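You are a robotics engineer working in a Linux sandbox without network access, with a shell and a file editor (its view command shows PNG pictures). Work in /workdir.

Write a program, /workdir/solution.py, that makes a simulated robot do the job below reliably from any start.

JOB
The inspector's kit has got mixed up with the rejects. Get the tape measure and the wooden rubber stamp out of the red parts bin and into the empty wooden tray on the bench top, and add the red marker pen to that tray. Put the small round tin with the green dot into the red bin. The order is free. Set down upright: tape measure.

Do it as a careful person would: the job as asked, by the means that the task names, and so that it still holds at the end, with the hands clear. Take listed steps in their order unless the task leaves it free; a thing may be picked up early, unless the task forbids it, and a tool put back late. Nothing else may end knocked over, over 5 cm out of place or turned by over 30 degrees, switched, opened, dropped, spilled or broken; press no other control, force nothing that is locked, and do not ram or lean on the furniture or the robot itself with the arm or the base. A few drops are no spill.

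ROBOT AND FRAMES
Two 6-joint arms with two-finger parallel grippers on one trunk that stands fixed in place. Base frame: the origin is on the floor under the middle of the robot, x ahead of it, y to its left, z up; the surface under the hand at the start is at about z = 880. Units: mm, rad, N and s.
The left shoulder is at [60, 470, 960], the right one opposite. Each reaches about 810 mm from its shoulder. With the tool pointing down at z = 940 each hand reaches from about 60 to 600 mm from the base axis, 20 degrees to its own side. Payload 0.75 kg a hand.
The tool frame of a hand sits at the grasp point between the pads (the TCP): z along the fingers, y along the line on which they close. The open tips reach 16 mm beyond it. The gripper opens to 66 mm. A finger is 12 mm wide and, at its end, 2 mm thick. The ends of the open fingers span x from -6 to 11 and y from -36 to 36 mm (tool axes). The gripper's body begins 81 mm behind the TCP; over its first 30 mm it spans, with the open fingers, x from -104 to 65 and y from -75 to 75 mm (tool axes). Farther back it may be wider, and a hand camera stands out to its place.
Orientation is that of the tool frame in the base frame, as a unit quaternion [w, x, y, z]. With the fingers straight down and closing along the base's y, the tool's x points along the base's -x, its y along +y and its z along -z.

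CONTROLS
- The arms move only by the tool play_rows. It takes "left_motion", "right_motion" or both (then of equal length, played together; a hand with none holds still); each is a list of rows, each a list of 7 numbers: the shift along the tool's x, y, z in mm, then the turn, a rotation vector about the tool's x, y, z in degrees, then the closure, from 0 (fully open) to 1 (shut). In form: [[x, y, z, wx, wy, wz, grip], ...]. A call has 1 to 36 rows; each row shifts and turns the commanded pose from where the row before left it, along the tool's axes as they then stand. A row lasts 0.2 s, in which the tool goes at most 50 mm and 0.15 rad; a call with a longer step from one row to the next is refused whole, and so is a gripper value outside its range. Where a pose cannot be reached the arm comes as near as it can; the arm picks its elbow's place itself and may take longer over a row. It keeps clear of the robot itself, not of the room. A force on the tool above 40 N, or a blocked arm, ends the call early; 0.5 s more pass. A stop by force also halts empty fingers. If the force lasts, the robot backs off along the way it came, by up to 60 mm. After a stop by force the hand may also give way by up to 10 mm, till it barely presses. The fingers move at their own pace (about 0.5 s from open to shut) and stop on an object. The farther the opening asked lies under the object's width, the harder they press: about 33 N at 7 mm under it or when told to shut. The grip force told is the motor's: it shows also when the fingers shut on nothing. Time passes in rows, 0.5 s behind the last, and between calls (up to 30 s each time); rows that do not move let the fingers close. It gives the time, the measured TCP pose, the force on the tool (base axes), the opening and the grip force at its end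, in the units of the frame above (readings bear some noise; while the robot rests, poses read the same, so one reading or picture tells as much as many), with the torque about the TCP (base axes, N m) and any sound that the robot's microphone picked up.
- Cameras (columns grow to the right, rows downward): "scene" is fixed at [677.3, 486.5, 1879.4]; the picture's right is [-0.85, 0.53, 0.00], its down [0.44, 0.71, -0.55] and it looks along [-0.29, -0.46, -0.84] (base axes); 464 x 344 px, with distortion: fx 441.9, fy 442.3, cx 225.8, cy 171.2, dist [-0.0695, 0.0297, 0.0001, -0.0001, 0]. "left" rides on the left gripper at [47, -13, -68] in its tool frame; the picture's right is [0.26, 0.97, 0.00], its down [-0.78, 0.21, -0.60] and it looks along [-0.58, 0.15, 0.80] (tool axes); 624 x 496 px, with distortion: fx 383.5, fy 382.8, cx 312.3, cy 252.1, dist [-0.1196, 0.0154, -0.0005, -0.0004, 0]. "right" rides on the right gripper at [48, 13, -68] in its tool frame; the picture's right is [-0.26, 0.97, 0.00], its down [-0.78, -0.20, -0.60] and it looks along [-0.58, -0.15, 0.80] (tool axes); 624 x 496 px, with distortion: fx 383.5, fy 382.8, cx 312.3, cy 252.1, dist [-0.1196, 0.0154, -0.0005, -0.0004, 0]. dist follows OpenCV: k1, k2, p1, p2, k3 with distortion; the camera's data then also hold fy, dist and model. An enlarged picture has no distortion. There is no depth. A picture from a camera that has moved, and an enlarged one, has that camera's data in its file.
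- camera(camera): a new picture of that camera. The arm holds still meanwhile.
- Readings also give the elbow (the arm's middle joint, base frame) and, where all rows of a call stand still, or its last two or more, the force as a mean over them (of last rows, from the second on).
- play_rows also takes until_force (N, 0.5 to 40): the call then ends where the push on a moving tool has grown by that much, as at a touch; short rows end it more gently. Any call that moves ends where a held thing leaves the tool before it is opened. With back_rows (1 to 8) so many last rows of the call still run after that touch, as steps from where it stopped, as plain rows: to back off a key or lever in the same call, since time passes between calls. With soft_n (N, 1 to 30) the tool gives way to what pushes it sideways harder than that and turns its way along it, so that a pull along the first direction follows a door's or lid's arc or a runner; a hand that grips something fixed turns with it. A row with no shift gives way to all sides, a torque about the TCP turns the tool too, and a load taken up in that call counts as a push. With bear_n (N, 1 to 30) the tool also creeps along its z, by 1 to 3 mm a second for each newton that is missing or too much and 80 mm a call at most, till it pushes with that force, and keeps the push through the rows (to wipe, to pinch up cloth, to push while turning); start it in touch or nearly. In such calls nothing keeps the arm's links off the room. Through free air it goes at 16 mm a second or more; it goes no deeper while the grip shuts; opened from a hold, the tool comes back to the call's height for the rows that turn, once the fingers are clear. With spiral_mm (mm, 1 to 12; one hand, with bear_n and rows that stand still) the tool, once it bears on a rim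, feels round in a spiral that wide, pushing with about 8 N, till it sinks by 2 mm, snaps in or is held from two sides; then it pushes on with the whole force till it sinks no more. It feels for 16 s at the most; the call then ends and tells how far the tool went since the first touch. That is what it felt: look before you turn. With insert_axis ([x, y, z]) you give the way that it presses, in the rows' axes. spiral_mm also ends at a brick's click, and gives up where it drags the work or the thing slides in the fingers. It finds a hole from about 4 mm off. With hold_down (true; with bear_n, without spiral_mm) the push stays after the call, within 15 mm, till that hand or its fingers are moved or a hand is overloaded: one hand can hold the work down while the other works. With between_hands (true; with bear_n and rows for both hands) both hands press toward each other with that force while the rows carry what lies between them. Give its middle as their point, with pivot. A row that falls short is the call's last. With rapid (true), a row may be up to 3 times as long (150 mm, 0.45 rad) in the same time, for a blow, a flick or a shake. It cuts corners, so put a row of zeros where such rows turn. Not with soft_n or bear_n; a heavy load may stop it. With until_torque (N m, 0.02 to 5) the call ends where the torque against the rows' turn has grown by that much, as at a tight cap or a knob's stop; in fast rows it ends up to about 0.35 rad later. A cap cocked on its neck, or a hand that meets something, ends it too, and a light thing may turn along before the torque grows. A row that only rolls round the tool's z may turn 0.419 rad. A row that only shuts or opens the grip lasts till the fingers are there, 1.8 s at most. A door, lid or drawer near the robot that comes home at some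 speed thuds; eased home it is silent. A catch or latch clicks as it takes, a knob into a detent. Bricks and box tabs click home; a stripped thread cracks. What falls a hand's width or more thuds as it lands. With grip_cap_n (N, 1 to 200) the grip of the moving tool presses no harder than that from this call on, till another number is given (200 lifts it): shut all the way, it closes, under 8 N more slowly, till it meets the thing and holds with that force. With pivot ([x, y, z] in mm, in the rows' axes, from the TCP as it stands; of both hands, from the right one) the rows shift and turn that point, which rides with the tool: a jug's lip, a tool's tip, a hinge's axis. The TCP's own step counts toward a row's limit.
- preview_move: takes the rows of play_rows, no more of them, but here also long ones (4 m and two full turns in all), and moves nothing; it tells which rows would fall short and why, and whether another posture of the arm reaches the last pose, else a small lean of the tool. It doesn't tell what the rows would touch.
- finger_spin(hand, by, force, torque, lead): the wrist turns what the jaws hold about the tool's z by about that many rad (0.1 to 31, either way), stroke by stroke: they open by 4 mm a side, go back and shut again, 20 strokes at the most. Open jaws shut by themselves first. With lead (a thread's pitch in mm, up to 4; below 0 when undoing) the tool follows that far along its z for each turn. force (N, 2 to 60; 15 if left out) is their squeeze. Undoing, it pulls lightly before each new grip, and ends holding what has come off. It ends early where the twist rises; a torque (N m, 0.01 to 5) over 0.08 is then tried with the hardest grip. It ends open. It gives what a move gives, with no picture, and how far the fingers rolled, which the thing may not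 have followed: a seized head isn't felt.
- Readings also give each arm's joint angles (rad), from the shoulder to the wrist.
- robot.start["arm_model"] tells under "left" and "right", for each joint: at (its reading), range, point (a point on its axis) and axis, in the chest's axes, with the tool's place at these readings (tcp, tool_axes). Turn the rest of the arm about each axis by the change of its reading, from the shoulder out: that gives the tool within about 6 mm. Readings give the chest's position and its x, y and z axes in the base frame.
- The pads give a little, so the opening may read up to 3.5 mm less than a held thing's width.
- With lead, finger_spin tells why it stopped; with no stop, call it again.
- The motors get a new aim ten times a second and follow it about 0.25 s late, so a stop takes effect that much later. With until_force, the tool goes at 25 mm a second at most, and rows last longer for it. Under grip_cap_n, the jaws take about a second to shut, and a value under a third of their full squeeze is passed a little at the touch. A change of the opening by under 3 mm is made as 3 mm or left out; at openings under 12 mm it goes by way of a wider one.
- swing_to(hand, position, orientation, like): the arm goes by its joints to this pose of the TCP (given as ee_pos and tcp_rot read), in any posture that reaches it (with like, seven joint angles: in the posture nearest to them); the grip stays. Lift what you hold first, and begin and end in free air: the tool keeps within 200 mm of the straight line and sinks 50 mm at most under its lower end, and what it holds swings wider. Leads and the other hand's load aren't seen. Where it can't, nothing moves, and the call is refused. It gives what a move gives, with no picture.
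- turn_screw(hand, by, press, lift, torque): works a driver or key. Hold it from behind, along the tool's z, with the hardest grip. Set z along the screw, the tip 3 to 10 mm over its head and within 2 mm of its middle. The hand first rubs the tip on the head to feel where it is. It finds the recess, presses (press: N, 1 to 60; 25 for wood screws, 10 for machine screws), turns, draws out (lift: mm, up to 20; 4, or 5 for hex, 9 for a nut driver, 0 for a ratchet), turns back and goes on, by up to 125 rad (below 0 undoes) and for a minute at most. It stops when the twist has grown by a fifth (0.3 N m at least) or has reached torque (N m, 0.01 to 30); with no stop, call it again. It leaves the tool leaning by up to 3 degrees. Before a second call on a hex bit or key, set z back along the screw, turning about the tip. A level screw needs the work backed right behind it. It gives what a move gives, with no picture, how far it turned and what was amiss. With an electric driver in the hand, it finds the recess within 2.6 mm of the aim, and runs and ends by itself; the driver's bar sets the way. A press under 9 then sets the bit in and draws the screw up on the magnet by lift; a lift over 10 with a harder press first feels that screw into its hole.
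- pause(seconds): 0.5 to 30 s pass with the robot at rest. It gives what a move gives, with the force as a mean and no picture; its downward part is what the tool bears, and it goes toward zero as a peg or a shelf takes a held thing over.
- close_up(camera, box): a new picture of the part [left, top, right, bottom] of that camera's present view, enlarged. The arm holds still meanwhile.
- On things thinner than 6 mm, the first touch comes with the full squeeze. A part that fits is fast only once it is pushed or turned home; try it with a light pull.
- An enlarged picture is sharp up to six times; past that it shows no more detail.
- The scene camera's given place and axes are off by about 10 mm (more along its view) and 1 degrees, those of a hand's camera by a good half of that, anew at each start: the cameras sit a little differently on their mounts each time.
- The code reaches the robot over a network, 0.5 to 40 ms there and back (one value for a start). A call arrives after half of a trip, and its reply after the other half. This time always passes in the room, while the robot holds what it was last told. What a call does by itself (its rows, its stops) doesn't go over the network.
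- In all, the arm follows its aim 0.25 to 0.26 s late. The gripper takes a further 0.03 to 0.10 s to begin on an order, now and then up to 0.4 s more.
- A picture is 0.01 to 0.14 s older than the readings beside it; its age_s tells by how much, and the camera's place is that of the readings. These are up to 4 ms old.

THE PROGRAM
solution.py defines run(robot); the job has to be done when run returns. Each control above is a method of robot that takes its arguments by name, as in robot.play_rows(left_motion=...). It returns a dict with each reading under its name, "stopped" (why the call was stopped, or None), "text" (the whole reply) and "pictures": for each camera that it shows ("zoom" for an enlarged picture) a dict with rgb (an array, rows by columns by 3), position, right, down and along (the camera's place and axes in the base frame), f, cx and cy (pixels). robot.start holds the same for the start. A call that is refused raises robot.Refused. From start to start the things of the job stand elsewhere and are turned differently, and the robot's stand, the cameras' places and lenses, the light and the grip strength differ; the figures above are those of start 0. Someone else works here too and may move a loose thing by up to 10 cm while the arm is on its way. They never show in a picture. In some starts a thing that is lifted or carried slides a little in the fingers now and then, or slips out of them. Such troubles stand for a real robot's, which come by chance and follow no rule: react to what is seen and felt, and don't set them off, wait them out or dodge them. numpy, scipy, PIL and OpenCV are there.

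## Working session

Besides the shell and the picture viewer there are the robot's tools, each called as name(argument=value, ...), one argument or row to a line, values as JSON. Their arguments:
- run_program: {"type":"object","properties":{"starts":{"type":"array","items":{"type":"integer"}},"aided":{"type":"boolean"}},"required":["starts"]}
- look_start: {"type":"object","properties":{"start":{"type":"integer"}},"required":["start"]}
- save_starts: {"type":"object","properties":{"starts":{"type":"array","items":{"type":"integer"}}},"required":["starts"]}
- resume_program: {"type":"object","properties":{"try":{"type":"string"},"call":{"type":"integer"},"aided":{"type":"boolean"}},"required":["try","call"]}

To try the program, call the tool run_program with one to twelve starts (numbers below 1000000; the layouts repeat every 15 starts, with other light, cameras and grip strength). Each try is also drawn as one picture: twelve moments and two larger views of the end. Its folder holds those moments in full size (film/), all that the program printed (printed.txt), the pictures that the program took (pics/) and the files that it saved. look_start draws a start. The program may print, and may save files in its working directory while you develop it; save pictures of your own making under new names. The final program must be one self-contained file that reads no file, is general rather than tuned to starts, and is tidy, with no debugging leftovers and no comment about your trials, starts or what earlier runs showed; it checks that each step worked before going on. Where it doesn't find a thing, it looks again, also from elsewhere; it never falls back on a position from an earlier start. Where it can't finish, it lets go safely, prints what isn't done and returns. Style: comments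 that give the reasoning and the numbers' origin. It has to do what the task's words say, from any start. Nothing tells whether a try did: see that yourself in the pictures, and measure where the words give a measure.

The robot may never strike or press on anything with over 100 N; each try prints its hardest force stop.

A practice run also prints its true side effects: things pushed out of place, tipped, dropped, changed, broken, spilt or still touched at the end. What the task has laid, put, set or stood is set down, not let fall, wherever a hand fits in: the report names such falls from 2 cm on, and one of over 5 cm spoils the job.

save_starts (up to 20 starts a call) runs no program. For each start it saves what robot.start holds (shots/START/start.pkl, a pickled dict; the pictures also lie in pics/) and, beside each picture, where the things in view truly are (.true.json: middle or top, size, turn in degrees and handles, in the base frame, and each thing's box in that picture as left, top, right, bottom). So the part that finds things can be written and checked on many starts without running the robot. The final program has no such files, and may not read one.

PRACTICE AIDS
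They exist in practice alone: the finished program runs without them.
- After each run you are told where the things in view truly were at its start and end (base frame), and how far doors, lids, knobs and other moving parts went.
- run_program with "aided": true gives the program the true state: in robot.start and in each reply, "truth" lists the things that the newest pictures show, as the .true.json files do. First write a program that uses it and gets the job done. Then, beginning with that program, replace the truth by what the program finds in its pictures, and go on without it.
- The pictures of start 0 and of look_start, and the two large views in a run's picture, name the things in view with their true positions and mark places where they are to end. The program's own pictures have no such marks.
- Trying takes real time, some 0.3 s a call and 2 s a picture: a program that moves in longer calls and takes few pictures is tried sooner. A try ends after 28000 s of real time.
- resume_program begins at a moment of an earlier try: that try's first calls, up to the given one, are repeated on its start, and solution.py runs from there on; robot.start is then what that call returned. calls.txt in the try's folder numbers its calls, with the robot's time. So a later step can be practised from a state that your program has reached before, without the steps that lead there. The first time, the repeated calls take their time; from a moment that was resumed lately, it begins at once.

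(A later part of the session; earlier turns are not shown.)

run_program(
  starts=[210,211,212,213,214,215,216,217,218,219],
  aided=true,
)

```text
start 210: the program ran to its end; ended at 403 s after 205 calls; force stops 1, the hardest at 40 N; side effects: none; picture: runs/026_start210/film.png
truly, at the start (base frame, mm): tape measure middle [380.0, 70.0, 917.0], turned -90.0 degrees; wooden tray top [449.0, -99.0, 884.0], turned 91.0 degrees; rubber stamp middle [465.0, 70.0, 923.0], turned -90.0 degrees; marker pen middle [453.0, -427.0, 889.0], turned 83.0 degrees; green-dot desiccant tin middle [296.0, 277.0, 887.0], turned -125.0 degrees; reject bin top [420.0, 70.0, 884.0], turned -90.0 degrees; empty wooden tray middle [449.0, -99.0, 893.0], turned 91.0 degrees; bench scale tare button middle [562.0, 370.0, 944.0], slid to -0.0 (shut 0.0, open 2.0); reject bin middle [420.0, 70.0, 942.0], turned -90.0 degrees; left bench drawer middle [399.0, 450.0, 752.0], slid to 0.0 (shut 0.0, open 360.0)
truly, at the end (base frame, mm): tape measure middle [453.0, -86.0, 922.0], turned 2.0 degrees; wooden tray top [449.0, -99.0, 884.0], turned 91.0 degrees; rubber stamp middle [374.0, -82.0, 928.0], turned -179.0 degrees; marker pen middle [444.0, -122.0, 898.0], turned -179.0 degrees; green-dot desiccant tin middle [418.0, 45.0, 891.0], turned -102.0 degrees; reject bin top [423.0, 69.0, 884.0], turned -90.0 degrees; bench scale tare button middle [562.0, 370.0, 944.0], slid to -0.0 (shut 0.0, open 2.0); brass cartridge middle [592.0, -300.0, 897.0], turned 3.0 degrees; brass cartridge middle [592.0, -560.0, 893.0], turned 3.0 degrees; brass cartridge middle [613.0, -560.0, 893.0], turned 3.0 degrees; right bench drawer middle [399.0, -450.0, 752.0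], slid to 0.0 (shut 0.0, open 360.0); metal frame middle [700.0, -300.0, 1045.0], turned -90.0 degrees; brass cartridge middle [614.0, -300.0, 897.0], turned 3.0 degrees; brass cartridge middle [635.0, -300.0, 897.0], turned 3.0 degrees; brass cartridge middle [635.0, -560.0, 893.0], turned 3.0 degrees; brass cartridge middle [657.0, -560.0, 893.0], turned 3.0 degrees
truly, parts that move: bench scale tare button slides from 0 (shut) to 2 (open) mm: -0 at the start, -0 to -0 on the way, -0 at the end; left bench drawer slides from 0 (shut) to 360 (open) mm: 0 at the start, 0 to 0 on the way, 0 at the end; right bench drawer slides from 0 (shut) to 360 (open) mm: 0 at the start, 0 to 0 on the way, 0 at the end
the tape measure slipped out of the fingers

start 211: the program ran to its end; ended at 310 s after 176 calls; force stops 0; side effects: none; picture: runs/026_start211/film.png
truly, at the start (base frame, mm): tape measure middle [430.0, 120.0, 917.0], turned -90.0 degrees; wooden tray top [399.0, -90.0, 884.0], turned 89.0 degrees; rubber stamp middle [515.0, 120.0, 923.0], turned -90.0 degrees; marker pen middle [409.0, -300.0, 889.0], turned 69.0 degrees; green-dot desiccant tin middle [434.0, 305.0, 887.0], turned -132.0 degrees; reject bin top [470.0, 120.0, 884.0], turned -90.0 degrees; empty wooden tray middle [399.0, -90.0, 893.0], turned 89.0 degrees; reject bin middle [470.0, 120.0, 942.0], turned -90.0 degrees
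truly, at the end (base frame, mm): tape measure middle [412.0, -71.0, 922.0], turned -17.0 degrees; wooden tray top [399.0, -90.0, 884.0], turned 89.0 degrees; rubber stamp middle [332.0, -45.0, 928.0], turned 180.0 degrees; marker pen middle [395.0, -115.0, 898.0], turned -1.0 degrees; green-dot desiccant tin middle [476.0, 135.0, 891.0], turned -42.0 degrees; reject bin top [469.0, 121.0, 884.0], turned -90.0 degrees; bench scale tare button middle [612.0, 420.0, 944.0], slid to -0.0 (shut 0.0, open 2.0); reject bin middle [469.0, 121.0, 942.0], turned -90.0 degrees; brass cartridge middle [642.0, -510.0, 893.0], turned 3.0 degrees; right bench drawer middle [449.0, -400.0, 752.0], slid to 0.0 (shut 0.0, open 360.0); left bench drawer middle [449.0, 500.0, 752.0], slid to 0.0 (shut 0.0, open 360.0); brass cartridge middle [663.0, -510.0, 893.0], turned 3.0 degrees; brass cartridge middle [642.0, -250.0, 897.0], turned 3.0 degrees
truly, parts that move: right bench drawer slides from 0 (shut) to 360 (open) mm: 0 at the start, 0 to 0 on the way, 0 at the end; bench scale tare button slides from 0 (shut) to 2 (open) mm: -0 at the start, -0 to -0 on the way, -0 at the end; left bench drawer slides from 0 (shut) to 360 (open) mm: 0 at the start, 0 to 0 on the way, 0 at the end

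start 212: the program ran to its end; ended at 371 s after 200 calls; force stops 1, the hardest at 40 N; side effects: none; picture: runs/026_start212/film.png
truly, at the start (base frame, mm): tape measure middle [380.0, 120.0, 917.0], turned -90.0 degrees; wooden tray top [395.0, -69.0, 884.0], turned 76.0 degrees; rubber stamp middle [465.0, 120.0, 923.0], turned -90.0 degrees; marker pen middle [305.0, -327.0, 889.0], turned -4.0 degrees; green-dot desiccant tin middle [329.0, 369.0, 887.0], turned -78.0 degrees; reject bin top [420.0, 120.0, 884.0], turned -90.0 degrees; bench scale tare button middle [561.0, 420.0, 944.0], slid to -0.0 (shut 0.0, open 2.0); brass cartridge middle [592.0, -510.0, 893.0], turned 3.0 degrees; brass cartridge middle [614.0, -510.0, 893.0], turned 3.0 degrees; left bench drawer middle [399.0, 500.0, 752.0], slid to 0.0 (shut 0.0, open 360.0); right bench drawer middle [399.0, -400.0, 752.0], slid to 0.0 (shut 0.0, open 360.0); brass cartridge middle [635.0, -510.0, 893.0], turned 3.0 degrees; brass cartridge middle [592.0, -250.0, 897.0], turned 3.0 degrees; reject bin middle [420.0, 120.0, 942.0], turned -90.0 degrees; brass cartridge middle [657.0, -510.0, 893.0], turned 3.0 degrees
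truly, at the end (base frame, mm): tape measure middle [401.0, -54.0, 922.0], turned -13.0 degrees; wooden tray top [395.0, -69.0, 884.0], turned 76.0 degrees; rubber stamp middle [313.0, -21.0, 925.0], turned -104.0 degrees; marker pen middle [386.0, -92.0, 898.0], turned -13.0 degrees; green-dot desiccant tin middle [414.0, 92.0, 891.0], turned 105.0 degrees; reject bin top [420.0, 121.0, 884.0], turned -90.0 degrees; bench scale tare button middle [561.0, 420.0, 944.0], slid to -0.0 (shut 0.0, open 2.0); brass cartridge middle [592.0, -510.0, 893.0], turned 3.0 degrees; brass cartridge middle [614.0, -510.0, 893.0], turned 3.0 degrees; reject bin middle [420.0, 121.0, 942.0], turned -90.0 degrees; right bench drawer middle [399.0, -400.0, 752.0], slid to 0.0 (shut 0.0, open 360.0); left bench drawer middle [399.0, 500.0, 752.0], slid to 0.0 (shut 0.0, open 360.0); brass cartridge middle [592.0, -250.0, 897.0], turned 3.0 degrees; brass cartridge middle [635.0, -510.0, 893.0], turned 3.0 degrees; brass cartridge middle [657.0, -510.0, 893.0], turned 3.0 degrees; metal frame middle [700.0, -250.0, 1045.0], turned -90.0 degrees
truly, parts that move: bench scale tare button slides from 0 (shut) to 2 (open) mm: -0 at the start, -0 to -0 on the way, -0 at the end; left bench drawer slides from 0 (shut) to 360 (open) mm: 0 at the start, 0 to 0 on the way, 0 at the end; right bench drawer slides from 0 (shut) to 360 (open) mm: 0 at the start, 0 to 0 on the way, 0 at the end
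the tape measure is not where it was

start 213: the program ran to its end; ended at 419 s after 226 calls; force stops 2, the hardest at 40 N; side effects: none; picture: runs/026_start213/film.png
truly, at the start (base frame, mm): tape measure middle [380.0, 70.0, 917.0], turned -90.0 degrees; wooden tray top [420.0, -130.0, 884.0], turned -90.0 degrees; rubber stamp middle [465.0, 70.0, 923.0], turned -90.0 degrees; marker pen middle [496.0, -314.0, 889.0], turned -75.0 degrees; green-dot desiccant tin middle [304.0, 302.0, 887.0], turned -57.0 degrees; bench scale tare button middle [561.0, 370.0, 944.0], slid to -0.0 (shut 0.0, open 2.0); brass cartridge middle [592.0, -560.0, 893.0], turned 3.0 degrees; left bench drawer middle [399.0, 450.0, 752.0], slid to 0.0 (shut 0.0, open 360.0); brass cartridge middle [614.0, -560.0, 893.0], turned 3.0 degrees; right bench drawer middle [399.0, -450.0, 752.0], slid to 0.0 (shut 0.0, open 360.0); brass cartridge middle [592.0, -300.0, 897.0], turned 3.0 degrees; metal frame middle [700.0, -300.0, 1045.0], turned -90.0 degrees; brass cartridge middle [635.0, -560.0, 893.0], turned 3.0 degrees; lot card middle [600.0, 640.0, 881.0], turned -90.0 degrees; brass cartridge middle [614.0, -300.0, 897.0], turned 3.0 degrees
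truly, at the end (base frame, mm): tape measure middle [358.0, -101.0, 922.0], turned 1.0 degrees; wooden tray top [425.0, -134.0, 884.0], turned -90.0 degrees; rubber stamp middle [445.0, -95.0, 928.0], turned -4.0 degrees; marker pen middle [433.0, -158.0, 898.0], turned 0.0 degrees; green-dot desiccant tin middle [429.0, 45.0, 891.0], turned 161.0 degrees; reject bin top [420.0, 70.0, 884.0], turned -90.0 degrees; bench scale tare button middle [561.0, 370.0, 944.0], slid to -0.0 (shut 0.0, open 2.0); brass cartridge middle [592.0, -560.0, 893.0], turned 3.0 degrees; brass cartridge middle [592.0, -300.0, 897.0], turned 3.0 degrees; brass cartridge middle [614.0, -560.0, 893.0], turned 3.0 degrees; metal frame middle [700.0, -300.0, 1045.0], turned -90.0 degrees; right bench drawer middle [399.0, -450.0, 752.0], slid to 0.0 (shut 0.0, open 360.0); brass cartridge middle [614.0, -300.0, 897.0], turned 3.0 degrees; brass cartridge middle [635.0, -560.0, 893.0], turned 3.0 degrees; brass cartridge middle [635.0, -300.0, 897.0], turned 3.0 degrees; brass cartridge middle [657.0, -560.0, 893.0], turned 3.0 degrees
truly, parts that move: bench scale tare button slides from 0 (shut) to 2 (open) mm: -0 at the start, -0 to -0 on the way, -0 at the end; left bench drawer slides from 0 (shut) to 360 (open) mm: 0 at the start, 0 to 0 on the way, 0 at the end; right bench drawer slides from 0 (shut) to 360 (open) mm: 0 at the start, 0 to 0 on the way, 0 at the end

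start 214: the program ran to its end; ended at 305 s after 164 calls; force stops 0; side effects: none; picture: runs/026_start214/film.png
truly, at the start (base frame, mm): tape measure middle [380.0, 70.0, 917.0], turned -90.0 degrees; wooden tray top [409.0, -111.0, 884.0], turned 99.0 degrees; rubber stamp middle [465.0, 70.0, 923.0], turned -90.0 degrees; marker pen middle [432.0, -421.0, 889.0], turned 138.0 degrees; green-dot desiccant tin middle [342.0, 317.0, 887.0], turned 131.0 degrees; reject bin top [420.0, 70.0, 884.0], turned -90.0 degrees; bench scale tare button middle [561.0, 370.0, 944.0], slid to -0.0 (shut 0.0, open 2.0); brass cartridge middle [592.0, -560.0, 893.0], turned 3.0 degrees; brass cartridge middle [614.0, -560.0, 893.0], turned 3.0 degrees; right bench drawer middle [399.0, -450.0, 752.0], slid to 0.0 (shut 0.0, open 360.0); left bench drawer middle [399.0, 450.0, 752.0], slid to 0.0 (shut 0.0, open 360.0); brass cartridge middle [592.0, -300.0, 897.0], turned 3.0 degrees; metal frame middle [700.0, -300.0, 1045.0], turned -90.0 degrees; brass cartridge middle [635.0, -560.0, 893.0], turned 3.0 degrees; lot card middle [600.0, 640.0, 881.0], turned -90.0 degrees; brass cartridge middle [614.0, -300.0, 897.0], turned 3.0 degrees
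truly, at the end (base frame, mm): tape measure middle [339.0, -91.0, 922.0], turned -5.0 degrees; wooden tray top [409.0, -111.0, 884.0], turned 99.0 degrees; rubber stamp middle [413.0, -90.0, 928.0], turned 174.0 degrees; marker pen middle [408.0, -133.0, 898.0], turned -170.0 degrees; green-dot desiccant tin middle [426.0, 46.0, 891.0], turned 15.0 degrees; reject bin top [420.0, 70.0, 884.0], turned -90.0 degrees; bench scale tare button middle [561.0, 370.0, 944.0], slid to -0.0 (shut 0.0, open 2.0); brass cartridge middle [592.0, -300.0, 897.0], turned 3.0 degrees; brass cartridge middle [592.0, -560.0, 893.0], turned 3.0 degrees; left bench drawer middle [399.0, 450.0, 752.0], slid to 0.0 (shut 0.0, open 360.0); brass cartridge middle [614.0, -560.0, 893.0], turned 3.0 degrees; right bench drawer middle [399.0, -450.0, 752.0], slid to 0.0 (shut 0.0, open 360.0); metal frame middle [700.0, -300.0, 1045.0], turned -90.0 degrees; brass cartridge middle [614.0, -300.0, 897.0], turned 3.0 degrees; brass cartridge middle [635.0, -300.0, 897.0], turned 3.0 degrees; brass cartridge middle [635.0, -560.0, 893.0], turned 3.0 degrees
truly, parts that move: bench scale tare button slides from 0 (shut) to 2 (open) mm: -0 at the start, -0 to -0 on the way, -0 at the end; right bench drawer slides from 0 (shut) to 360 (open) mm: 0 at the start, 0 to 0 on the way, 0 at the end; left bench drawer slides from 0 (shut) to 360 (open) mm: 0 at the start, 0 to 0 on the way, 0 at the end

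start 215: the program ran to its end; ended at 277 s after 148 calls; force stops 0; side effects: none; picture: runs/026_start215/film.png
truly, at the start (base frame, mm): tape measure middle [430.0, 120.0, 917.0], turned -90.0 degrees; wooden tray top [418.0, -54.0, 884.0], turned 95.0 degrees; rubber stamp middle [515.0, 120.0, 923.0], turned -90.0 degrees; marker pen middle [497.0, -292.0, 889.0], turned -57.0 degrees; green-dot desiccant tin middle [374.0, 389.0, 887.0], turned -42.0 degrees; reject bin top [470.0, 120.0, 884.0], turned -90.0 degrees; reject bin middle [470.0, 120.0, 942.0], turned -90.0 degrees; empty wooden tray middle [418.0, -54.0, 893.0], turned 95.0 degrees; brass cartridge middle [642.0, -510.0, 893.0], turned 3.0 degrees; right bench drawer middle [449.0, -400.0, 752.0], slid to 0.0 (shut 0.0, open 360.0)
truly, at the end (base frame, mm): tape measure middle [349.0, -27.0, 922.0], turned 5.0 degrees; wooden tray top [419.0, -54.0, 884.0], turned 95.0 degrees; rubber stamp middle [431.0, -20.0, 928.0], turned 170.0 degrees; marker pen middle [420.0, -77.0, 898.0], turned 5.0 degrees; green-dot desiccant tin middle [453.0, 144.0, 891.0], turned -13.0 degrees; reject bin top [470.0, 120.0, 884.0], turned -90.0 degrees; bench scale tare button middle [611.0, 420.0, 944.0], slid to -0.0 (shut 0.0, open 2.0); reject bin middle [470.0, 120.0, 942.0], turned -90.0 degrees; brass cartridge middle [642.0, -510.0, 893.0], turned 3.0 degrees; left bench drawer middle [449.0, 500.0, 752.0], slid to 0.0 (shut 0.0, open 360.0); right bench drawer middle [449.0, -400.0, 752.0], slid to 0.0 (shut 0.0, open 360.0); brass cartridge middle [664.0, -510.0, 893.0], turned 3.0 degrees; brass cartridge middle [642.0, -250.0, 897.0], turned 3.0 degrees
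truly, parts that move: right bench drawer slides from 0 (shut) to 360 (open) mm: 0 at the start, 0 to 0 on the way, 0 at the end; bench scale tare button slides from 0 (shut) to 2 (open) mm: -0 at the start, -0 to -0 on the way, -0 at the end; left bench drawer slides from 0 (shut) to 360 (open) mm: 0 at the start, 0 to 0 on the way, 0 at the end

start 216: the program ran to its end; ended at 356 s after 185 calls; force stops 0; side effects: none; picture: runs/026_start216/film.png
truly, at the start (base frame, mm): tape measure middle [380.0, 70.0, 917.0], turned -90.0 degrees; wooden tray top [357.0, -126.0, 884.0], turned 77.0 degrees; rubber stamp middle [465.0, 70.0, 923.0], turned -90.0 degrees; marker pen middle [413.0, -321.0, 889.0], turned 81.0 degrees; green-dot desiccant tin middle [378.0, 352.0, 887.0], turned -130.0 degrees; reject bin top [420.0, 70.0, 884.0], turned -90.0 degrees; empty wooden tray middle [357.0, -126.0, 893.0], turned 77.0 degrees; bench scale tare button middle [562.0, 370.0, 944.0], slid to -0.0 (shut 0.0, open 2.0); reject bin middle [420.0, 70.0, 942.0], turned -90.0 degrees
truly, at the end (base frame, mm): tape measure middle [417.0, -116.0, 922.0], turned -12.0 degrees; wooden tray top [357.0, -126.0, 884.0], turned 77.0 degrees; rubber stamp middle [296.0, -85.0, 928.0], turned -161.0 degrees; marker pen middle [362.0, -149.0, 898.0], turned -13.0 degrees; green-dot desiccant tin middle [412.0, 47.0, 891.0], turned 109.0 degrees; reject bin top [415.0, 70.0, 884.0], turned -90.0 degrees; bench scale tare button middle [562.0, 370.0, 944.0], slid to -0.0 (shut 0.0, open 2.0); brass cartridge middle [592.0, -560.0, 893.0], turned 3.0 degrees; brass cartridge middle [592.0, -300.0, 897.0], turned 3.0 degrees; brass cartridge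 middle [613.0, -560.0, 893.0], turned 3.0 degrees; right bench drawer middle [399.0, -450.0, 752.0], slid to 0.0 (shut 0.0, open 360.0); metal frame middle [700.0, -300.0, 1045.0], turned -90.0 degrees; left bench drawer middle [399.0, 450.0, 752.0], slid to 0.0 (shut 0.0, open 360.0); brass cartridge middle [614.0, -300.0, 897.0], turned 3.0 degrees; brass cartridge middle [635.0, -560.0, 893.0], turned 3.0 degrees; empty wooden tray middle [357.0, -126.0, 893.0], turned 77.0 degrees
truly, parts that move: bench scale tare button slides from 0 (shut) to 2 (open) mm: -0 at the start, -0 to -0 on the way, -0 at the end; right bench drawer slides from 0 (shut) to 360 (open) mm: 0 at the start, 0 to 0 on the way, 0 at the end; left bench drawer slides from 0 (shut) to 360 (open) mm: 0 at the start, 0 to 0 on the way, 0 at the end
the tape measure is not where it was

start 217: the program ran to its end; ended at 253 s after 141 calls; force stops 0; side effects: none; picture: runs/026_start217/film.png
truly, at the start (base frame, mm): tape measure middle [380.0, 170.0, 917.0], turned -90.0 degrees; wooden tray top [420.0, -30.0, 884.0], turned -90.0 degrees; rubber stamp middle [465.0, 170.0, 923.0], turned -90.0 degrees; marker pen middle [364.0, -209.0, 889.0], turned -143.0 degrees; green-dot desiccant tin middle [350.0, 334.0, 887.0], turned 89.0 degrees; reject bin top [420.0, 170.0, 884.0], turned -90.0 degrees; reject bin middle [420.0, 170.0, 942.0], turned -90.0 degrees; empty wooden tray middle [420.0, -30.0, 893.0], turned -90.0 degrees; brass cartridge middle [592.0, -460.0, 893.0], turned 3.0 degrees; brass cartridge middle [614.0, -460.0, 893.0], turned 3.0 degrees; brass cartridge middle [635.0, -460.0, 893.0], turned 3.0 degrees; right bench drawer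 middle [399.0, -350.0, 752.0], slid to 0.0 (shut 0.0, open 360.0); brass cartridge middle [657.0, -460.0, 893.0], turned 3.0 degrees; brass cartridge middle [614.0, -660.0, 893.0], turned 3.0 degrees; brass cartridge middle [592.0, -660.0, 893.0], turned 3.0 degrees
truly, at the end (base frame, mm): tape measure middle [354.0, -3.0, 922.0], turned 3.0 degrees; wooden tray top [420.0, -30.0, 884.0], turned -90.0 degrees; rubber stamp middle [435.0, -2.0, 928.0], turned -162.0 degrees; marker pen middle [415.0, -52.0, 898.0], turned 180.0 degrees; green-dot desiccant tin middle [419.0, 141.0, 891.0], turned 134.0 degrees; reject bin top [413.0, 170.0, 884.0], turned -90.0 degrees; reject bin middle [413.0, 170.0, 942.0], turned -90.0 degrees; brass cartridge middle [592.0, -460.0, 893.0], turned 3.0 degrees; brass cartridge middle [614.0, -460.0, 893.0], turned 3.0 degrees; brass cartridge middle [635.0, -460.0, 893.0], turned 3.0 degrees; right bench drawer middle [399.0, -350.0, 752.0], slid to 0.0 (shut 0.0, open 360.0); left bench drawer middle [399.0, 550.0, 752.0], slid to 0.0 (shut 0.0, open 360.0); brass cartridge middle [657.0, -460.0, 893.0], turned 3.0 degrees; lot 2208 steel can middle [696.0, 310.0, 971.0], turned 90.0 degrees; brass cartridge middle [592.0, -200.0, 897.0], turned 3.0 degrees; brass cartridge middle [678.0, -460.0, 893.0], turned 3.0 degrees
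truly, parts that move: right bench drawer slides from 0 (shut) to 360 (open) mm: 0 at the start, 0 to 0 on the way, 0 at the end; bench scale tare button slides from 0 (shut) to 2 (open) mm: -0 at the start, -0 to -0 on the way, -0 at the end; left bench drawer slides from 0 (shut) to 360 (open) mm: 0 at the start, 0 to 0 on the way, 0 at the end

start 218: the program ran to its end; ended at 345 s after 191 calls; force stops 0; side effects: none; picture: runs/026_start218/film.png
truly, at the start (base frame, mm): tape measure middle [380.0, 120.0, 917.0], turned -90.0 degrees; wooden tray top [420.0, -80.0, 884.0], turned -90.0 degrees; rubber stamp middle [465.0, 120.0, 923.0], turned -90.0 degrees; marker pen middle [473.0, -350.0, 889.0], turned -158.0 degrees; green-dot desiccant tin middle [472.0, 265.0, 887.0], turned -83.0 degrees; bench scale tare button middle [561.0, 420.0, 944.0], slid to -0.0 (shut 0.0, open 2.0); brass cartridge middle [592.0, -510.0, 893.0], turned 3.0 degrees; brass cartridge middle [614.0, -510.0, 893.0], turned 3.0 degrees; left bench drawer middle [399.0, 500.0, 752.0], slid to 0.0 (shut 0.0, open 360.0); right bench drawer middle [399.0, -400.0, 752.0], slid to 0.0 (shut 0.0, open 360.0); brass cartridge middle [635.0, -510.0, 893.0], turned 3.0 degrees; brass cartridge middle [592.0, -250.0, 897.0], turned 3.0 degrees; reject bin middle [420.0, 120.0, 942.0], turned -90.0 degrees; brass cartridge middle [657.0, -510.0, 893.0], turned 3.0 degrees
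truly, at the end (base frame, mm): tape measure middle [427.0, -55.0, 922.0], turned 2.0 degrees; wooden tray top [420.0, -80.0, 884.0], turned -90.0 degrees; rubber stamp middle [339.0, -39.0, 928.0], turned -179.0 degrees; marker pen middle [415.0, -104.0, 899.0], turned 180.0 degrees; green-dot desiccant tin middle [425.0, 87.0, 891.0], turned -97.0 degrees; reject bin top [419.0, 117.0, 884.0], turned -90.0 degrees; bench scale tare button middle [561.0, 420.0, 944.0], slid to -0.0 (shut 0.0, open 2.0); brass cartridge middle [592.0, -510.0, 893.0], turned 3.0 degrees; reject bin middle [419.0, 117.0, 942.0], turned -90.0 degrees; brass cartridge middle [614.0, -510.0, 893.0], turned 3.0 degrees; left bench drawer middle [399.0, 500.0, 752.0], slid to 0.0 (shut 0.0, open 360.0); right bench drawer middle [399.0, -400.0, 752.0], slid to 0.0 (shut 0.0, open 360.0); brass cartridge middle [592.0, -250.0, 897.0], turned 3.0 degrees; brass cartridge middle [635.0, -510.0, 893.0], turned 3.0 degrees; brass cartridge middle [657.0, -510.0, 893.0], turned 3.0 degrees; metal frame middle [700.0, -250.0, 1045.0], turned -90.0 degrees
truly, parts that move: bench scale tare button slides from 0 (shut) to 2 (open) mm: -0 at the start, -0 to -0 on the way, -0 at the end; left bench drawer slides from 0 (shut) to 360 (open) mm: 0 at the start, 0 to 0 on the way, 0 at the end; right bench drawer slides from 0 (shut) to 360 (open) mm: 0 at the start, 0 to 0 on the way, 0 at the end
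the fingers missed the marker pen

start 219: the program ran to its end; ended at 401 s after 221 calls; force stops 9, the hardest at 40 N; side effects: none; picture: runs/026_start219/film.png
truly, at the start (base frame, mm): tape measure middle [380.0, 120.0, 917.0], turned -90.0 degrees; wooden tray top [420.0, -80.0, 884.0], turned -90.0 degrees; rubber stamp middle [465.0, 120.0, 923.0], turned -90.0 degrees; marker pen middle [355.0, -263.0, 889.0], turned -64.0 degrees; green-dot desiccant tin middle [315.0, 301.0, 887.0], turned -176.0 degrees; reject bin top [420.0, 120.0, 884.0], turned -90.0 degrees; reject bin middle [420.0, 120.0, 942.0], turned -90.0 degrees; empty wooden tray middle [420.0, -80.0, 893.0], turned -90.0 degrees
truly, at the end (base frame, mm): tape measure middle [435.0, -60.0, 922.0], turned 2.0 degrees; wooden tray top [420.0, -80.0, 884.0], turned -90.0 degrees; rubber stamp middle [350.0, -39.0, 928.0], turned -179.0 degrees; marker pen middle [418.0, -103.0, 898.0], turned 0.0 degrees; green-dot desiccant tin middle [409.0, 146.0, 891.0], turned -141.0 degrees; reject bin top [415.0, 121.0, 884.0], turned -90.0 degrees; bench scale tare button middle [562.0, 420.0, 944.0], slid to -0.0 (shut 0.0, open 2.0); brass cartridge middle [592.0, -510.0, 893.0], turned 3.0 degrees; brass cartridge middle [613.0, -510.0, 893.0], turned 3.0 degrees; reject bin middle [415.0, 121.0, 942.0], turned -90.0 degrees; brass cartridge middle [635.0, -510.0, 893.0], turned 3.0 degrees; left bench drawer middle [399.0, 500.0, 752.0], slid to 0.0 (shut 0.0, open 360.0); brass cartridge middle [592.0, -250.0, 897.0], turned 3.0 degrees; right bench drawer middle [399.0, -400.0, 752.0], slid to 0.0 (shut 0.0, open 360.0); brass cartridge middle [657.0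, -510.0, 893.0], turned 3.0 degrees; metal frame middle [700.0, -250.0, 1045.0], turned -90.0 degrees
truly, parts that move: right bench drawer slides from 0 (shut) to 360 (open) mm: 0 at the start, 0 to 0 on the way, 0 at the end; bench scale tare button slides from 0 (shut) to 2 (open) mm: -0 at the start, -0 to -0 on the way, -0 at the end; left bench drawer slides from 0 (shut) to 360 (open) mm: 0 at the start, 0 to 0 on the way, 0 at the end
the tape measure slipped out of the fingers
```

```bash
cd /workdir && for s in 212 216 218; do echo "== $s"; grep -n -B14 -A10 "SETBACK" runs/026_start$s/trace.txt | cut -c1-190; done
```

```text
== 212
109-[73]    TRUTH tape [390.0, 269.0, 913.0] -91.0 1 880.0 | held-model [3. 0. 2.] tilt 1 gap 31.7
110-[74]    TRUTH tape [391.0, 268.0, 913.0] -91.0 1 880.0 | held-model [3. 0. 2.] tilt 1 gap 31.7
111-[75] touch left err [ 2.9 -1.5 -2.2] 1.3deg
112-[76] opening left 48.0 -> 47.5 0.1
113-[77] move left [388.  273.1 988.5] yaw90 lean-5 side-1 err [-0.7 -1.5 -0.2] 0.8deg calls 1 gap 47.5 F [ -0.  -0. -11.]
114-[78] opening left 66.0 -> 65.7 0.0
115-[79] look left [387.6 271.6 989.9] yaw89 lean-6 side-1 gap 65.7 n=1 med=0.00 bin [415.2 119.5] 0 tray [390.7 -70.4] -14
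116-[79]    sight tape [387.  265.9 913.5] -89 tilt 0 q2.00 s1.00 
117-[79]    sight tin [325.  367.5 887. ] 0 tilt 0 q1.86 s1.00 
118-[79] === PICK tape left cost 7 z35 spot [446.9 -67.6 889. ]
119-[81] move left [386.7 276.5 989.9] yaw91 lean-45 side-0 err [-0.4  0.4 -1.5] 0.2deg calls 2 gap 65.7 F [ 1. -2.  4.]
120-[82] move left [386.7 276.5 974.9] yaw91 lean-45 side0 err [-1.7  0.4  1.8] 0.4deg calls 1 gap 65.7 F [4. 1. 7.]
121-[83] look left [384.4 278.  975.3] yaw91 lean-45 side-0 gap 65.7 n=1 med=0.00 bin [416.  118.5] 0 tray [391.2 -71. ] -14
122-[83]    missing tape
123:[83] SETBACK home_in the tape measure is not where it was
124-[84] move left [ 384.4  278.  1135. ] yaw91 lean-45 side-0 err [ 2.4 -2.5 -3.5] 0.9deg calls 1 gap 65.7 F [-2. -0. -9.]
125-[85] move left [ 307.   285.9 1135. ] yaw0 lean0 side0 err [-0.   0.6  0.2] 0.5deg calls 1 gap 65.7 F [-10.   8. -12.]
126-[86] look left [ 306.   286.7 1134.6] yaw0 lean0 side-0 gap 65.7 n=1 med=0.00 bin [416.4 118.2] 0 tray [390.9 -70.9] -14
127-[86]    sight tin [324.5 367.5 887. ] 0 tilt 0 q1.74 s1.00 
128-[86]    sight tape [384.5 265.9 913.5] -89 tilt 0 q1.31 s1.00 FOUND q1.31
129-[86] === PICK tape left cost 7 z35 spot [400.5 -56.8 889. ]
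130-[87] move left [ 384.5  266.9 1134.6] yaw-89 lean25 side0 err [-0.8  1.3  0. ] 0.4deg calls 1 gap 65.7 F [-10.   3.  -5.]
131-[89] move left [384.5 266.9 981.7] yaw-89 lean25 side0 err [-0.5 -0.4 -1.3] 0.1deg calls 2 gap 65.7 F [-11.   6.  -1.]
132-[90] look left [385.1 265.3 980.9] yaw-89 lean25 side-0 gap 65.7 n=1 med=0.00 bin [416.  119.1] 0 tray [391.  -70.6] -14
133-[90]    sight tape [385.5 263.9 913.5] -96 tilt 0 q1.90 s0.72 
== 216
102-[73]    TRUTH tape [374.0, 221.0, 913.0] -92.0 0 880.0 | held-model [ 2. -2.  1.] tilt 1 gap 31.6
103-[73] touch left err [ 0.2 -1.  -1.8] 1.0deg
104-[74]    TRUTH tape [374.0, 221.0, 913.0] -92.0 1 880.0
105-[74] opening left 48.0 -> 47.6 0.0
106-[75] move left [371.6 228.2 987.7] yaw89 lean-6 side-0 err [-0.4  0.6 -1.6] 0.2deg calls 1 gap 47.6 F [  1.   2. -10.]
107-[76] opening left 66.0 -> 65.6 0.1
108-[77] look left [370.9 228.5 987.7] yaw89 lean-6 side-1 gap 65.6 n=1 med=0.00 bin [415.2  74. ] -0 tray [ 348.3 -121.6] -13
109-[77]    sight tape [371.5 222.3 913.5] -91 tilt 0 q2.04 s1.00 
110-[77]    sight tin [375.5 353.5 887. ] 0 tilt 0 q1.89 s1.00 
111-[77] === PICK tape left cost 10 z35 spot [ 406.4 -110.5  889. ]
112-[78] move left [371.7 232.9 987.7] yaw89 lean-45 side-0 err [ 1.9 -0.5  3.8] 0.9deg calls 1 gap 65.6 F [ 0. -2.  4.]
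113-[79] move left [371.7 232.9 974.9] yaw89 lean-45 side0 err [-0.6  0.7  1.1] 0.2deg calls 1 gap 65.6 F [ 2. -1.  7.]
114-[80] look left [371.3 235.5 974.5] yaw89 lean-45 side0 gap 65.6 n=1 med=0.00 bin [416.1  72.2] -0 tray [ 349.3 -122.8] -13
115-[80]    missing tape
116:[80] SETBACK home_in the tape measure is not where it was
117-[81] move left [ 371.3  235.5 1135. ] yaw89 lean-45 side0 err [ 0.4  0.8 -2.9] 0.5deg calls 1 gap 65.6 F [ 0. -1. -8.]
118-[82] move left [ 291.5  242.3 1135. ] yaw0 lean0 side0 err [-1.4 -2.5 -0.7] 0.4deg calls 1 gap 65.6 F [ -7.   9. -10.]
119-[83] look left [ 290.1  240.  1134.4] yaw-0 lean0 side0 gap 65.6 n=1 med=0.00 bin [416.1  71.9] -0 tray [ 349.4 -122.9] -13
120-[83]    sight tin [375. 355. 887.] 0 tilt 0 q1.95 s1.00 
121-[83]    sight tape [369.5 224.  913.5] -86 tilt 0 q1.48 s1.00 FOUND q1.48
122-[83] === PICK tape left cost 19 z35 spot [ 407.4 -111.8  889. ]
123-[84] move left [ 368.8  234.6 1134.4] yaw94 lean-45 side-0 err [0.6 2.  2.5] 0.7deg calls 1 gap 65.6 F [ 2. -1.  7.]
124-[85] move left [368.8 234.6 974.9] yaw94 lean-45 side0 err [ 0.8 -0.8  0.6] 0.3deg calls 1 gap 65.6 F [2. 0. 7.]
125-[86] look left [369.5 233.8 975.4] yaw94 lean-45 side-0 gap 65.6 n=1 med=0.00 bin [416.  72.] -0 tray [ 349.3 -122.8] -13
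126-[86]    sight tape [372.5 225.  913.5] -94 tilt 0 q1.64 s1.00 
== 218
31-[14]    sight pen [ 481.3 -343.2  889. ] -155 tilt 0 q1.57 s0.29 
32-[14]    sight tape [381.8 127.5 917.5] -106 tilt 0 q2.28 s0.29 
33-[14] === PICK pen right cost 1 z8 spot [415.7 -98.9 889. ]
34-[15] move right [ 482.2 -342.8 1131.3] yaw25 lean0 side0 err [1.2 0.3 1.5] 0.3deg calls 1 gap 65.9 F [-24.  -7. -17.]
35-[16] move right [ 482.2 -342.8  954. ] yaw25 lean0 side0 err [-1.9 -0.3  0. ] 0.2deg calls 1 gap 65.9 F [ 1. -1.  4.]
36-[17] look right [ 480.3 -343.2  954. ] yaw25 lean0 side0 gap 65.9 n=1 med=0.00 bin [417.5 125. ] 1 tray [421.2 -74.7] 1
37-[17]    sight pen [ 480.2 -344.7  889. ] -158 tilt 0 q1.73 s0.52 
38-[18]    TRUTH pen [479.0, -268.0, 890.0] -166.0 107 877.0
39-[18] opening right 44.0 -> 44.0 0.0
40-[19]    TRUTH pen [479.0, -268.0, 890.0] -166.0 108 877.0
41-[19] move right [ 481.1 -344.4  913. ] yaw22 lean0 side0 err [ 0.9 -0.9  1.5] 0.5deg calls 1 gap 44.0 F [3. 1. 7.]
42-[20] move right [ 481.1 -344.4  899. ] yaw22 lean0 side-0 err [ 0.5 -0.8 -0.7] 0.2deg calls 1 gap 44.0 F [3. 1. 6.]
43-[21] look right [ 481.7 -345.1  898.3] yaw22 lean-0 side-0 gap 44.0 n=1 med=0.00 bin [417.5 125. ] 1 tray [421.2 -74.7] 1
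44-[22] opening right 0 -> 0.0 23.9
45:[22] SETBACK pick the fingers missed the marker pen
46-[23] opening right 16.0 -> 16.0 0.0
47-[24] move right [ 480.9 -345.6  961. ] yaw22 lean-1 side0 err [-0.9 -0.2 -4.4] 0.7deg calls 1 gap 16.0 F [ 0. -0. -9.]
48-[25] opening right 66.0 -> 65.9 0.0
49-[26] move right [ 480.3 -345.5 1135. ] yaw22 lean-1 side0 err [ 0.7 -0.4  2.7] 0.5deg calls 1 gap 65.9 F [-24.  -8. -18.]
50-[27] move right [ 400.2 -364.7 1135. ] yaw0 lean0 side0 err [-0.8  2.5 -3.8] 0.6deg calls 1 gap 65.9 F [18.  6. 12.]
51-[28] look right [ 399.1 -362.3 1131.3] yaw0 lean-0 side0 gap 65.9 n=1 med=0.00 bin [417.4 125. ] 1 tray [421.  -74.9] 1
52-[28]    sight pen [ 483.7 -263.2  889. ] -166 tilt 0 q1.57 s0.61 FOUND q1.57
53-[28] === PICK pen right cost 1 z8 spot [415.5 -99.  889. ]
54-[30] move right [ 484.6 -263.  1131.3] yaw14 lean2 side0 err [-0.6  0.9 -3.2] 0.8deg calls 2 gap 65.9 F [5. 2. 9.]
55-[31] move right [ 484.6 -263.   954. ] yaw14 lean0 side0 err [-1.1  0.5  1.9] 0.5deg calls 1 gap 65.9 F [3. 2. 6.]
```

```bash
cd /workdir && cat dev/ov2.py && python3 dev/ov2.py 026_start212:83,86,90 026_start216:80,83,86; cat dev/e2.py; cat dev/e3.py
```

```text
import sys,cv2,numpy as np,glob
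ims=[]
for a in sys.argv[1:]:
    run,ns=a.split(':'); d=glob.glob(f'/workdir/runs/{run}')[0]
    ims+=[cv2.imread(f'{d}/ov/{int(n):04d}.jpg') for n in ns.split(',')]
n=min(len(ims),3 if len(ims)<=9 else 4)
ims+=[np.zeros_like(ims[0])]*(-len(ims)%n)
g=np.vstack([np.hstack(ims[k:k+n]) for k in range(0,len(ims),n)]); sc=min(1,1500/g.shape[1])
cv2.imwrite('/workdir/viz/a.png',cv2.resize(g,None,fx=sc,fy=sc,interpolation=cv2.INTER_AREA))
"""track / neg / find over the labelled looks"""
from common import *
import cat
from multiprocessing import Pool
cv2.setNumThreads(1)
MODES=sys.argv[1].split(','); PAT=sys.argv[2] if len(sys.argv)>2 else '*'
old=Matcher.judge
def j(s,f): r=old(s,f); Matcher.last=s.means; return r
Matcher.judge=j
def seeds(w,n,p):
    S=[p]
    for move in w.slides(n): S+=[move(s,st) for s in S for st in (-8,8)]
    return S
def one(f):
    R=pickle.load(open(f,'rb')); out=[]; rng=np.random.default_rng(0); first={}; last={}
    for r in R:
        for n,t in r['truth'].items(): first.setdefault(n,t); last[n]=t
    for r in R:
        w,v=revive(r); T=r['truth']
        if not all(n in w.poses and n in T and np.linalg.norm(w.poses[n][:2,3]-T[n][0][:2])<15 for n in LANDMARKS): continue
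        off=np.mean([w.poses[n][:2,3]-T[n][0][:2] for n in LANDMARKS],0); c=getattr(w,'carrying',None)
        if r['gap']<60 and not c: continue
        shift=pose(place=[*off,0]); F={n:true_frame(w,n,T[n]) for n in LABELS if n in T and not (c and c[1]==n)}
        F={n:shift@f for n,f in F.items() if f is not None}
        base={n:w.poses[n] for n in LANDMARKS}
        for n,f in F.items():
            base[n]=w.poses[n] if n in w.poses and distance(w.poses[n],f)<15 else f
        for n,f in F.items():
            if len(sys.argv)>3 and n not in sys.argv[3]: continue
            w.poses=dict(base); w.lost={}; rng_mm=distance(f,v.camera); key=(r['run'],r['n'],n,w.container_of(n,f),round(rng_mm))
            vis=(v.mask(bodies_of(n,f))&v.free).sum()>50
            m=w.matcher(v,n,[f],25) if vis else None; share=m.judge(f).share if vis else 0
            def err(g): 
                a=np.degrees(yaw_of(g)-yaw_of(f)); P={'stamp':180,'tin':1e-9}.get(n,360)
                return np.linalg.norm(middle_of(n,g)-middle_of(n,f)),abs((a+P/2)%P-P/2),g[2,2]
            if 'track' in MODES and share>0.2:
                p=w.resting(n,f@flat_pose(*rng.normal(0,3,2),0,rng.normal(0,0.08))); vd=w.refine(v,n,p)
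                out.append(('track',*key,share,vd.quality>0.5,vd.share,Matcher.last,err(vd.frame)))
            if 'find' in MODES and not c and rng.random()<(0.5 if share>0.6 else 0.2):
                w.lose(n); t0=time.time(); g=w.find(v,n).frame; vd=w.best
                out.append(('find',*key,share,g is not None,time.time()-t0,np.array([0,vd.score,vd.quality,vd.share]) if vd.frame is not None else np.zeros(4),err(g) if g is not None else (0,0,0)))
    return out
if __name__=='__main__':
    with Pool(2) as P: res=sum(P.map(one,sorted(glob.glob(f'/workdir/ds/{PAT}.pkl')),1),[])
    pickle.dump(res,open('/workdir/dev/res_'+'_'.join(MODES)+'.pkl','wb')); print(len(res))
import pickle,sys,numpy as np
np.set_printoptions(suppress=True,linewidth=200,precision=2)
res=pickle.load(open(sys.argv[1],'rb'))
for n in ('tape','stamp','pen','tin'):
    R=[r for r in res if r[0]=='track' and r[3]==n]
    if R:
        bad=[r for r in R if r[6]>0.6 and not (r[7] and r[8]>0.25)]; off=[r for r in R if r[7] and min(r[6],r[8])>0.25 and r[5]<300 and (r[10][0]>12 or r[10][1]>15)]
        E=np.array([r[10] for r in R if r[7] and min(r[6],r[8])>0.25 and r[5]<300]); print(n,'track',len(R),'lost',len(bad),'off',len(off),np.percentile(E[:,0],(50,80,95)),np.percentile(E[:,1],(50,80,95)))
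        for r in (bad+off)[:7]: print('    ',r[1],r[2],r[4],r[5],round(r[6],2),r[7],round(r[8],2),r[9][1:],np.array(r[10]))
    R=[r for r in res if r[0]=='neg' and r[3]==n]
    if R:
        bad=[r for r in R if r[7] and min(r[6],r[8])>0.25]; print(n,'neg',len(R),'false',len(bad))
        for r in bad[:6]: print('    ',r[1],r[2],r[4],r[5],round(r[6],2),round(r[8],2),r[9][1:])
    R=[r for r in res if r[0]=='find' and r[3]==n]
    if R:
        miss=[r for r in R if r[6]>0.8 and not r[7]]; wrong=[r for r in R if r[7] and (r[10][0]>25 or (r[10][1]>25 and r[10][1]<(155 if n=='tape' else 999) and (n,r[4])!=('stamp','tray')) or r[10][2]<0.9)]
        print(n,'find',len(R),'visible',sum(r[6]>0.8 for r in R),'missed',len(miss),'wrong',len(wrong),f'time {np.mean([r[8] for r in R]):.2f} max {max(r[8] for r in R):.1f}')
        ok=[r for r in R if r[7] and not any(r is x for x in wrong)]; print('   ok score',np.percentile([r[9][1] for r in ok],(2,5,10,25,50)),'quality',np.percentile([r[9][2] for r in ok],(2,5,10,25,50)))
        for r in miss[:6]+wrong[:10]: print('    ',r[1],r[2],r[4],r[5],round(r[6],2),r[7],r[9][1:],np.array(r[10]))
```

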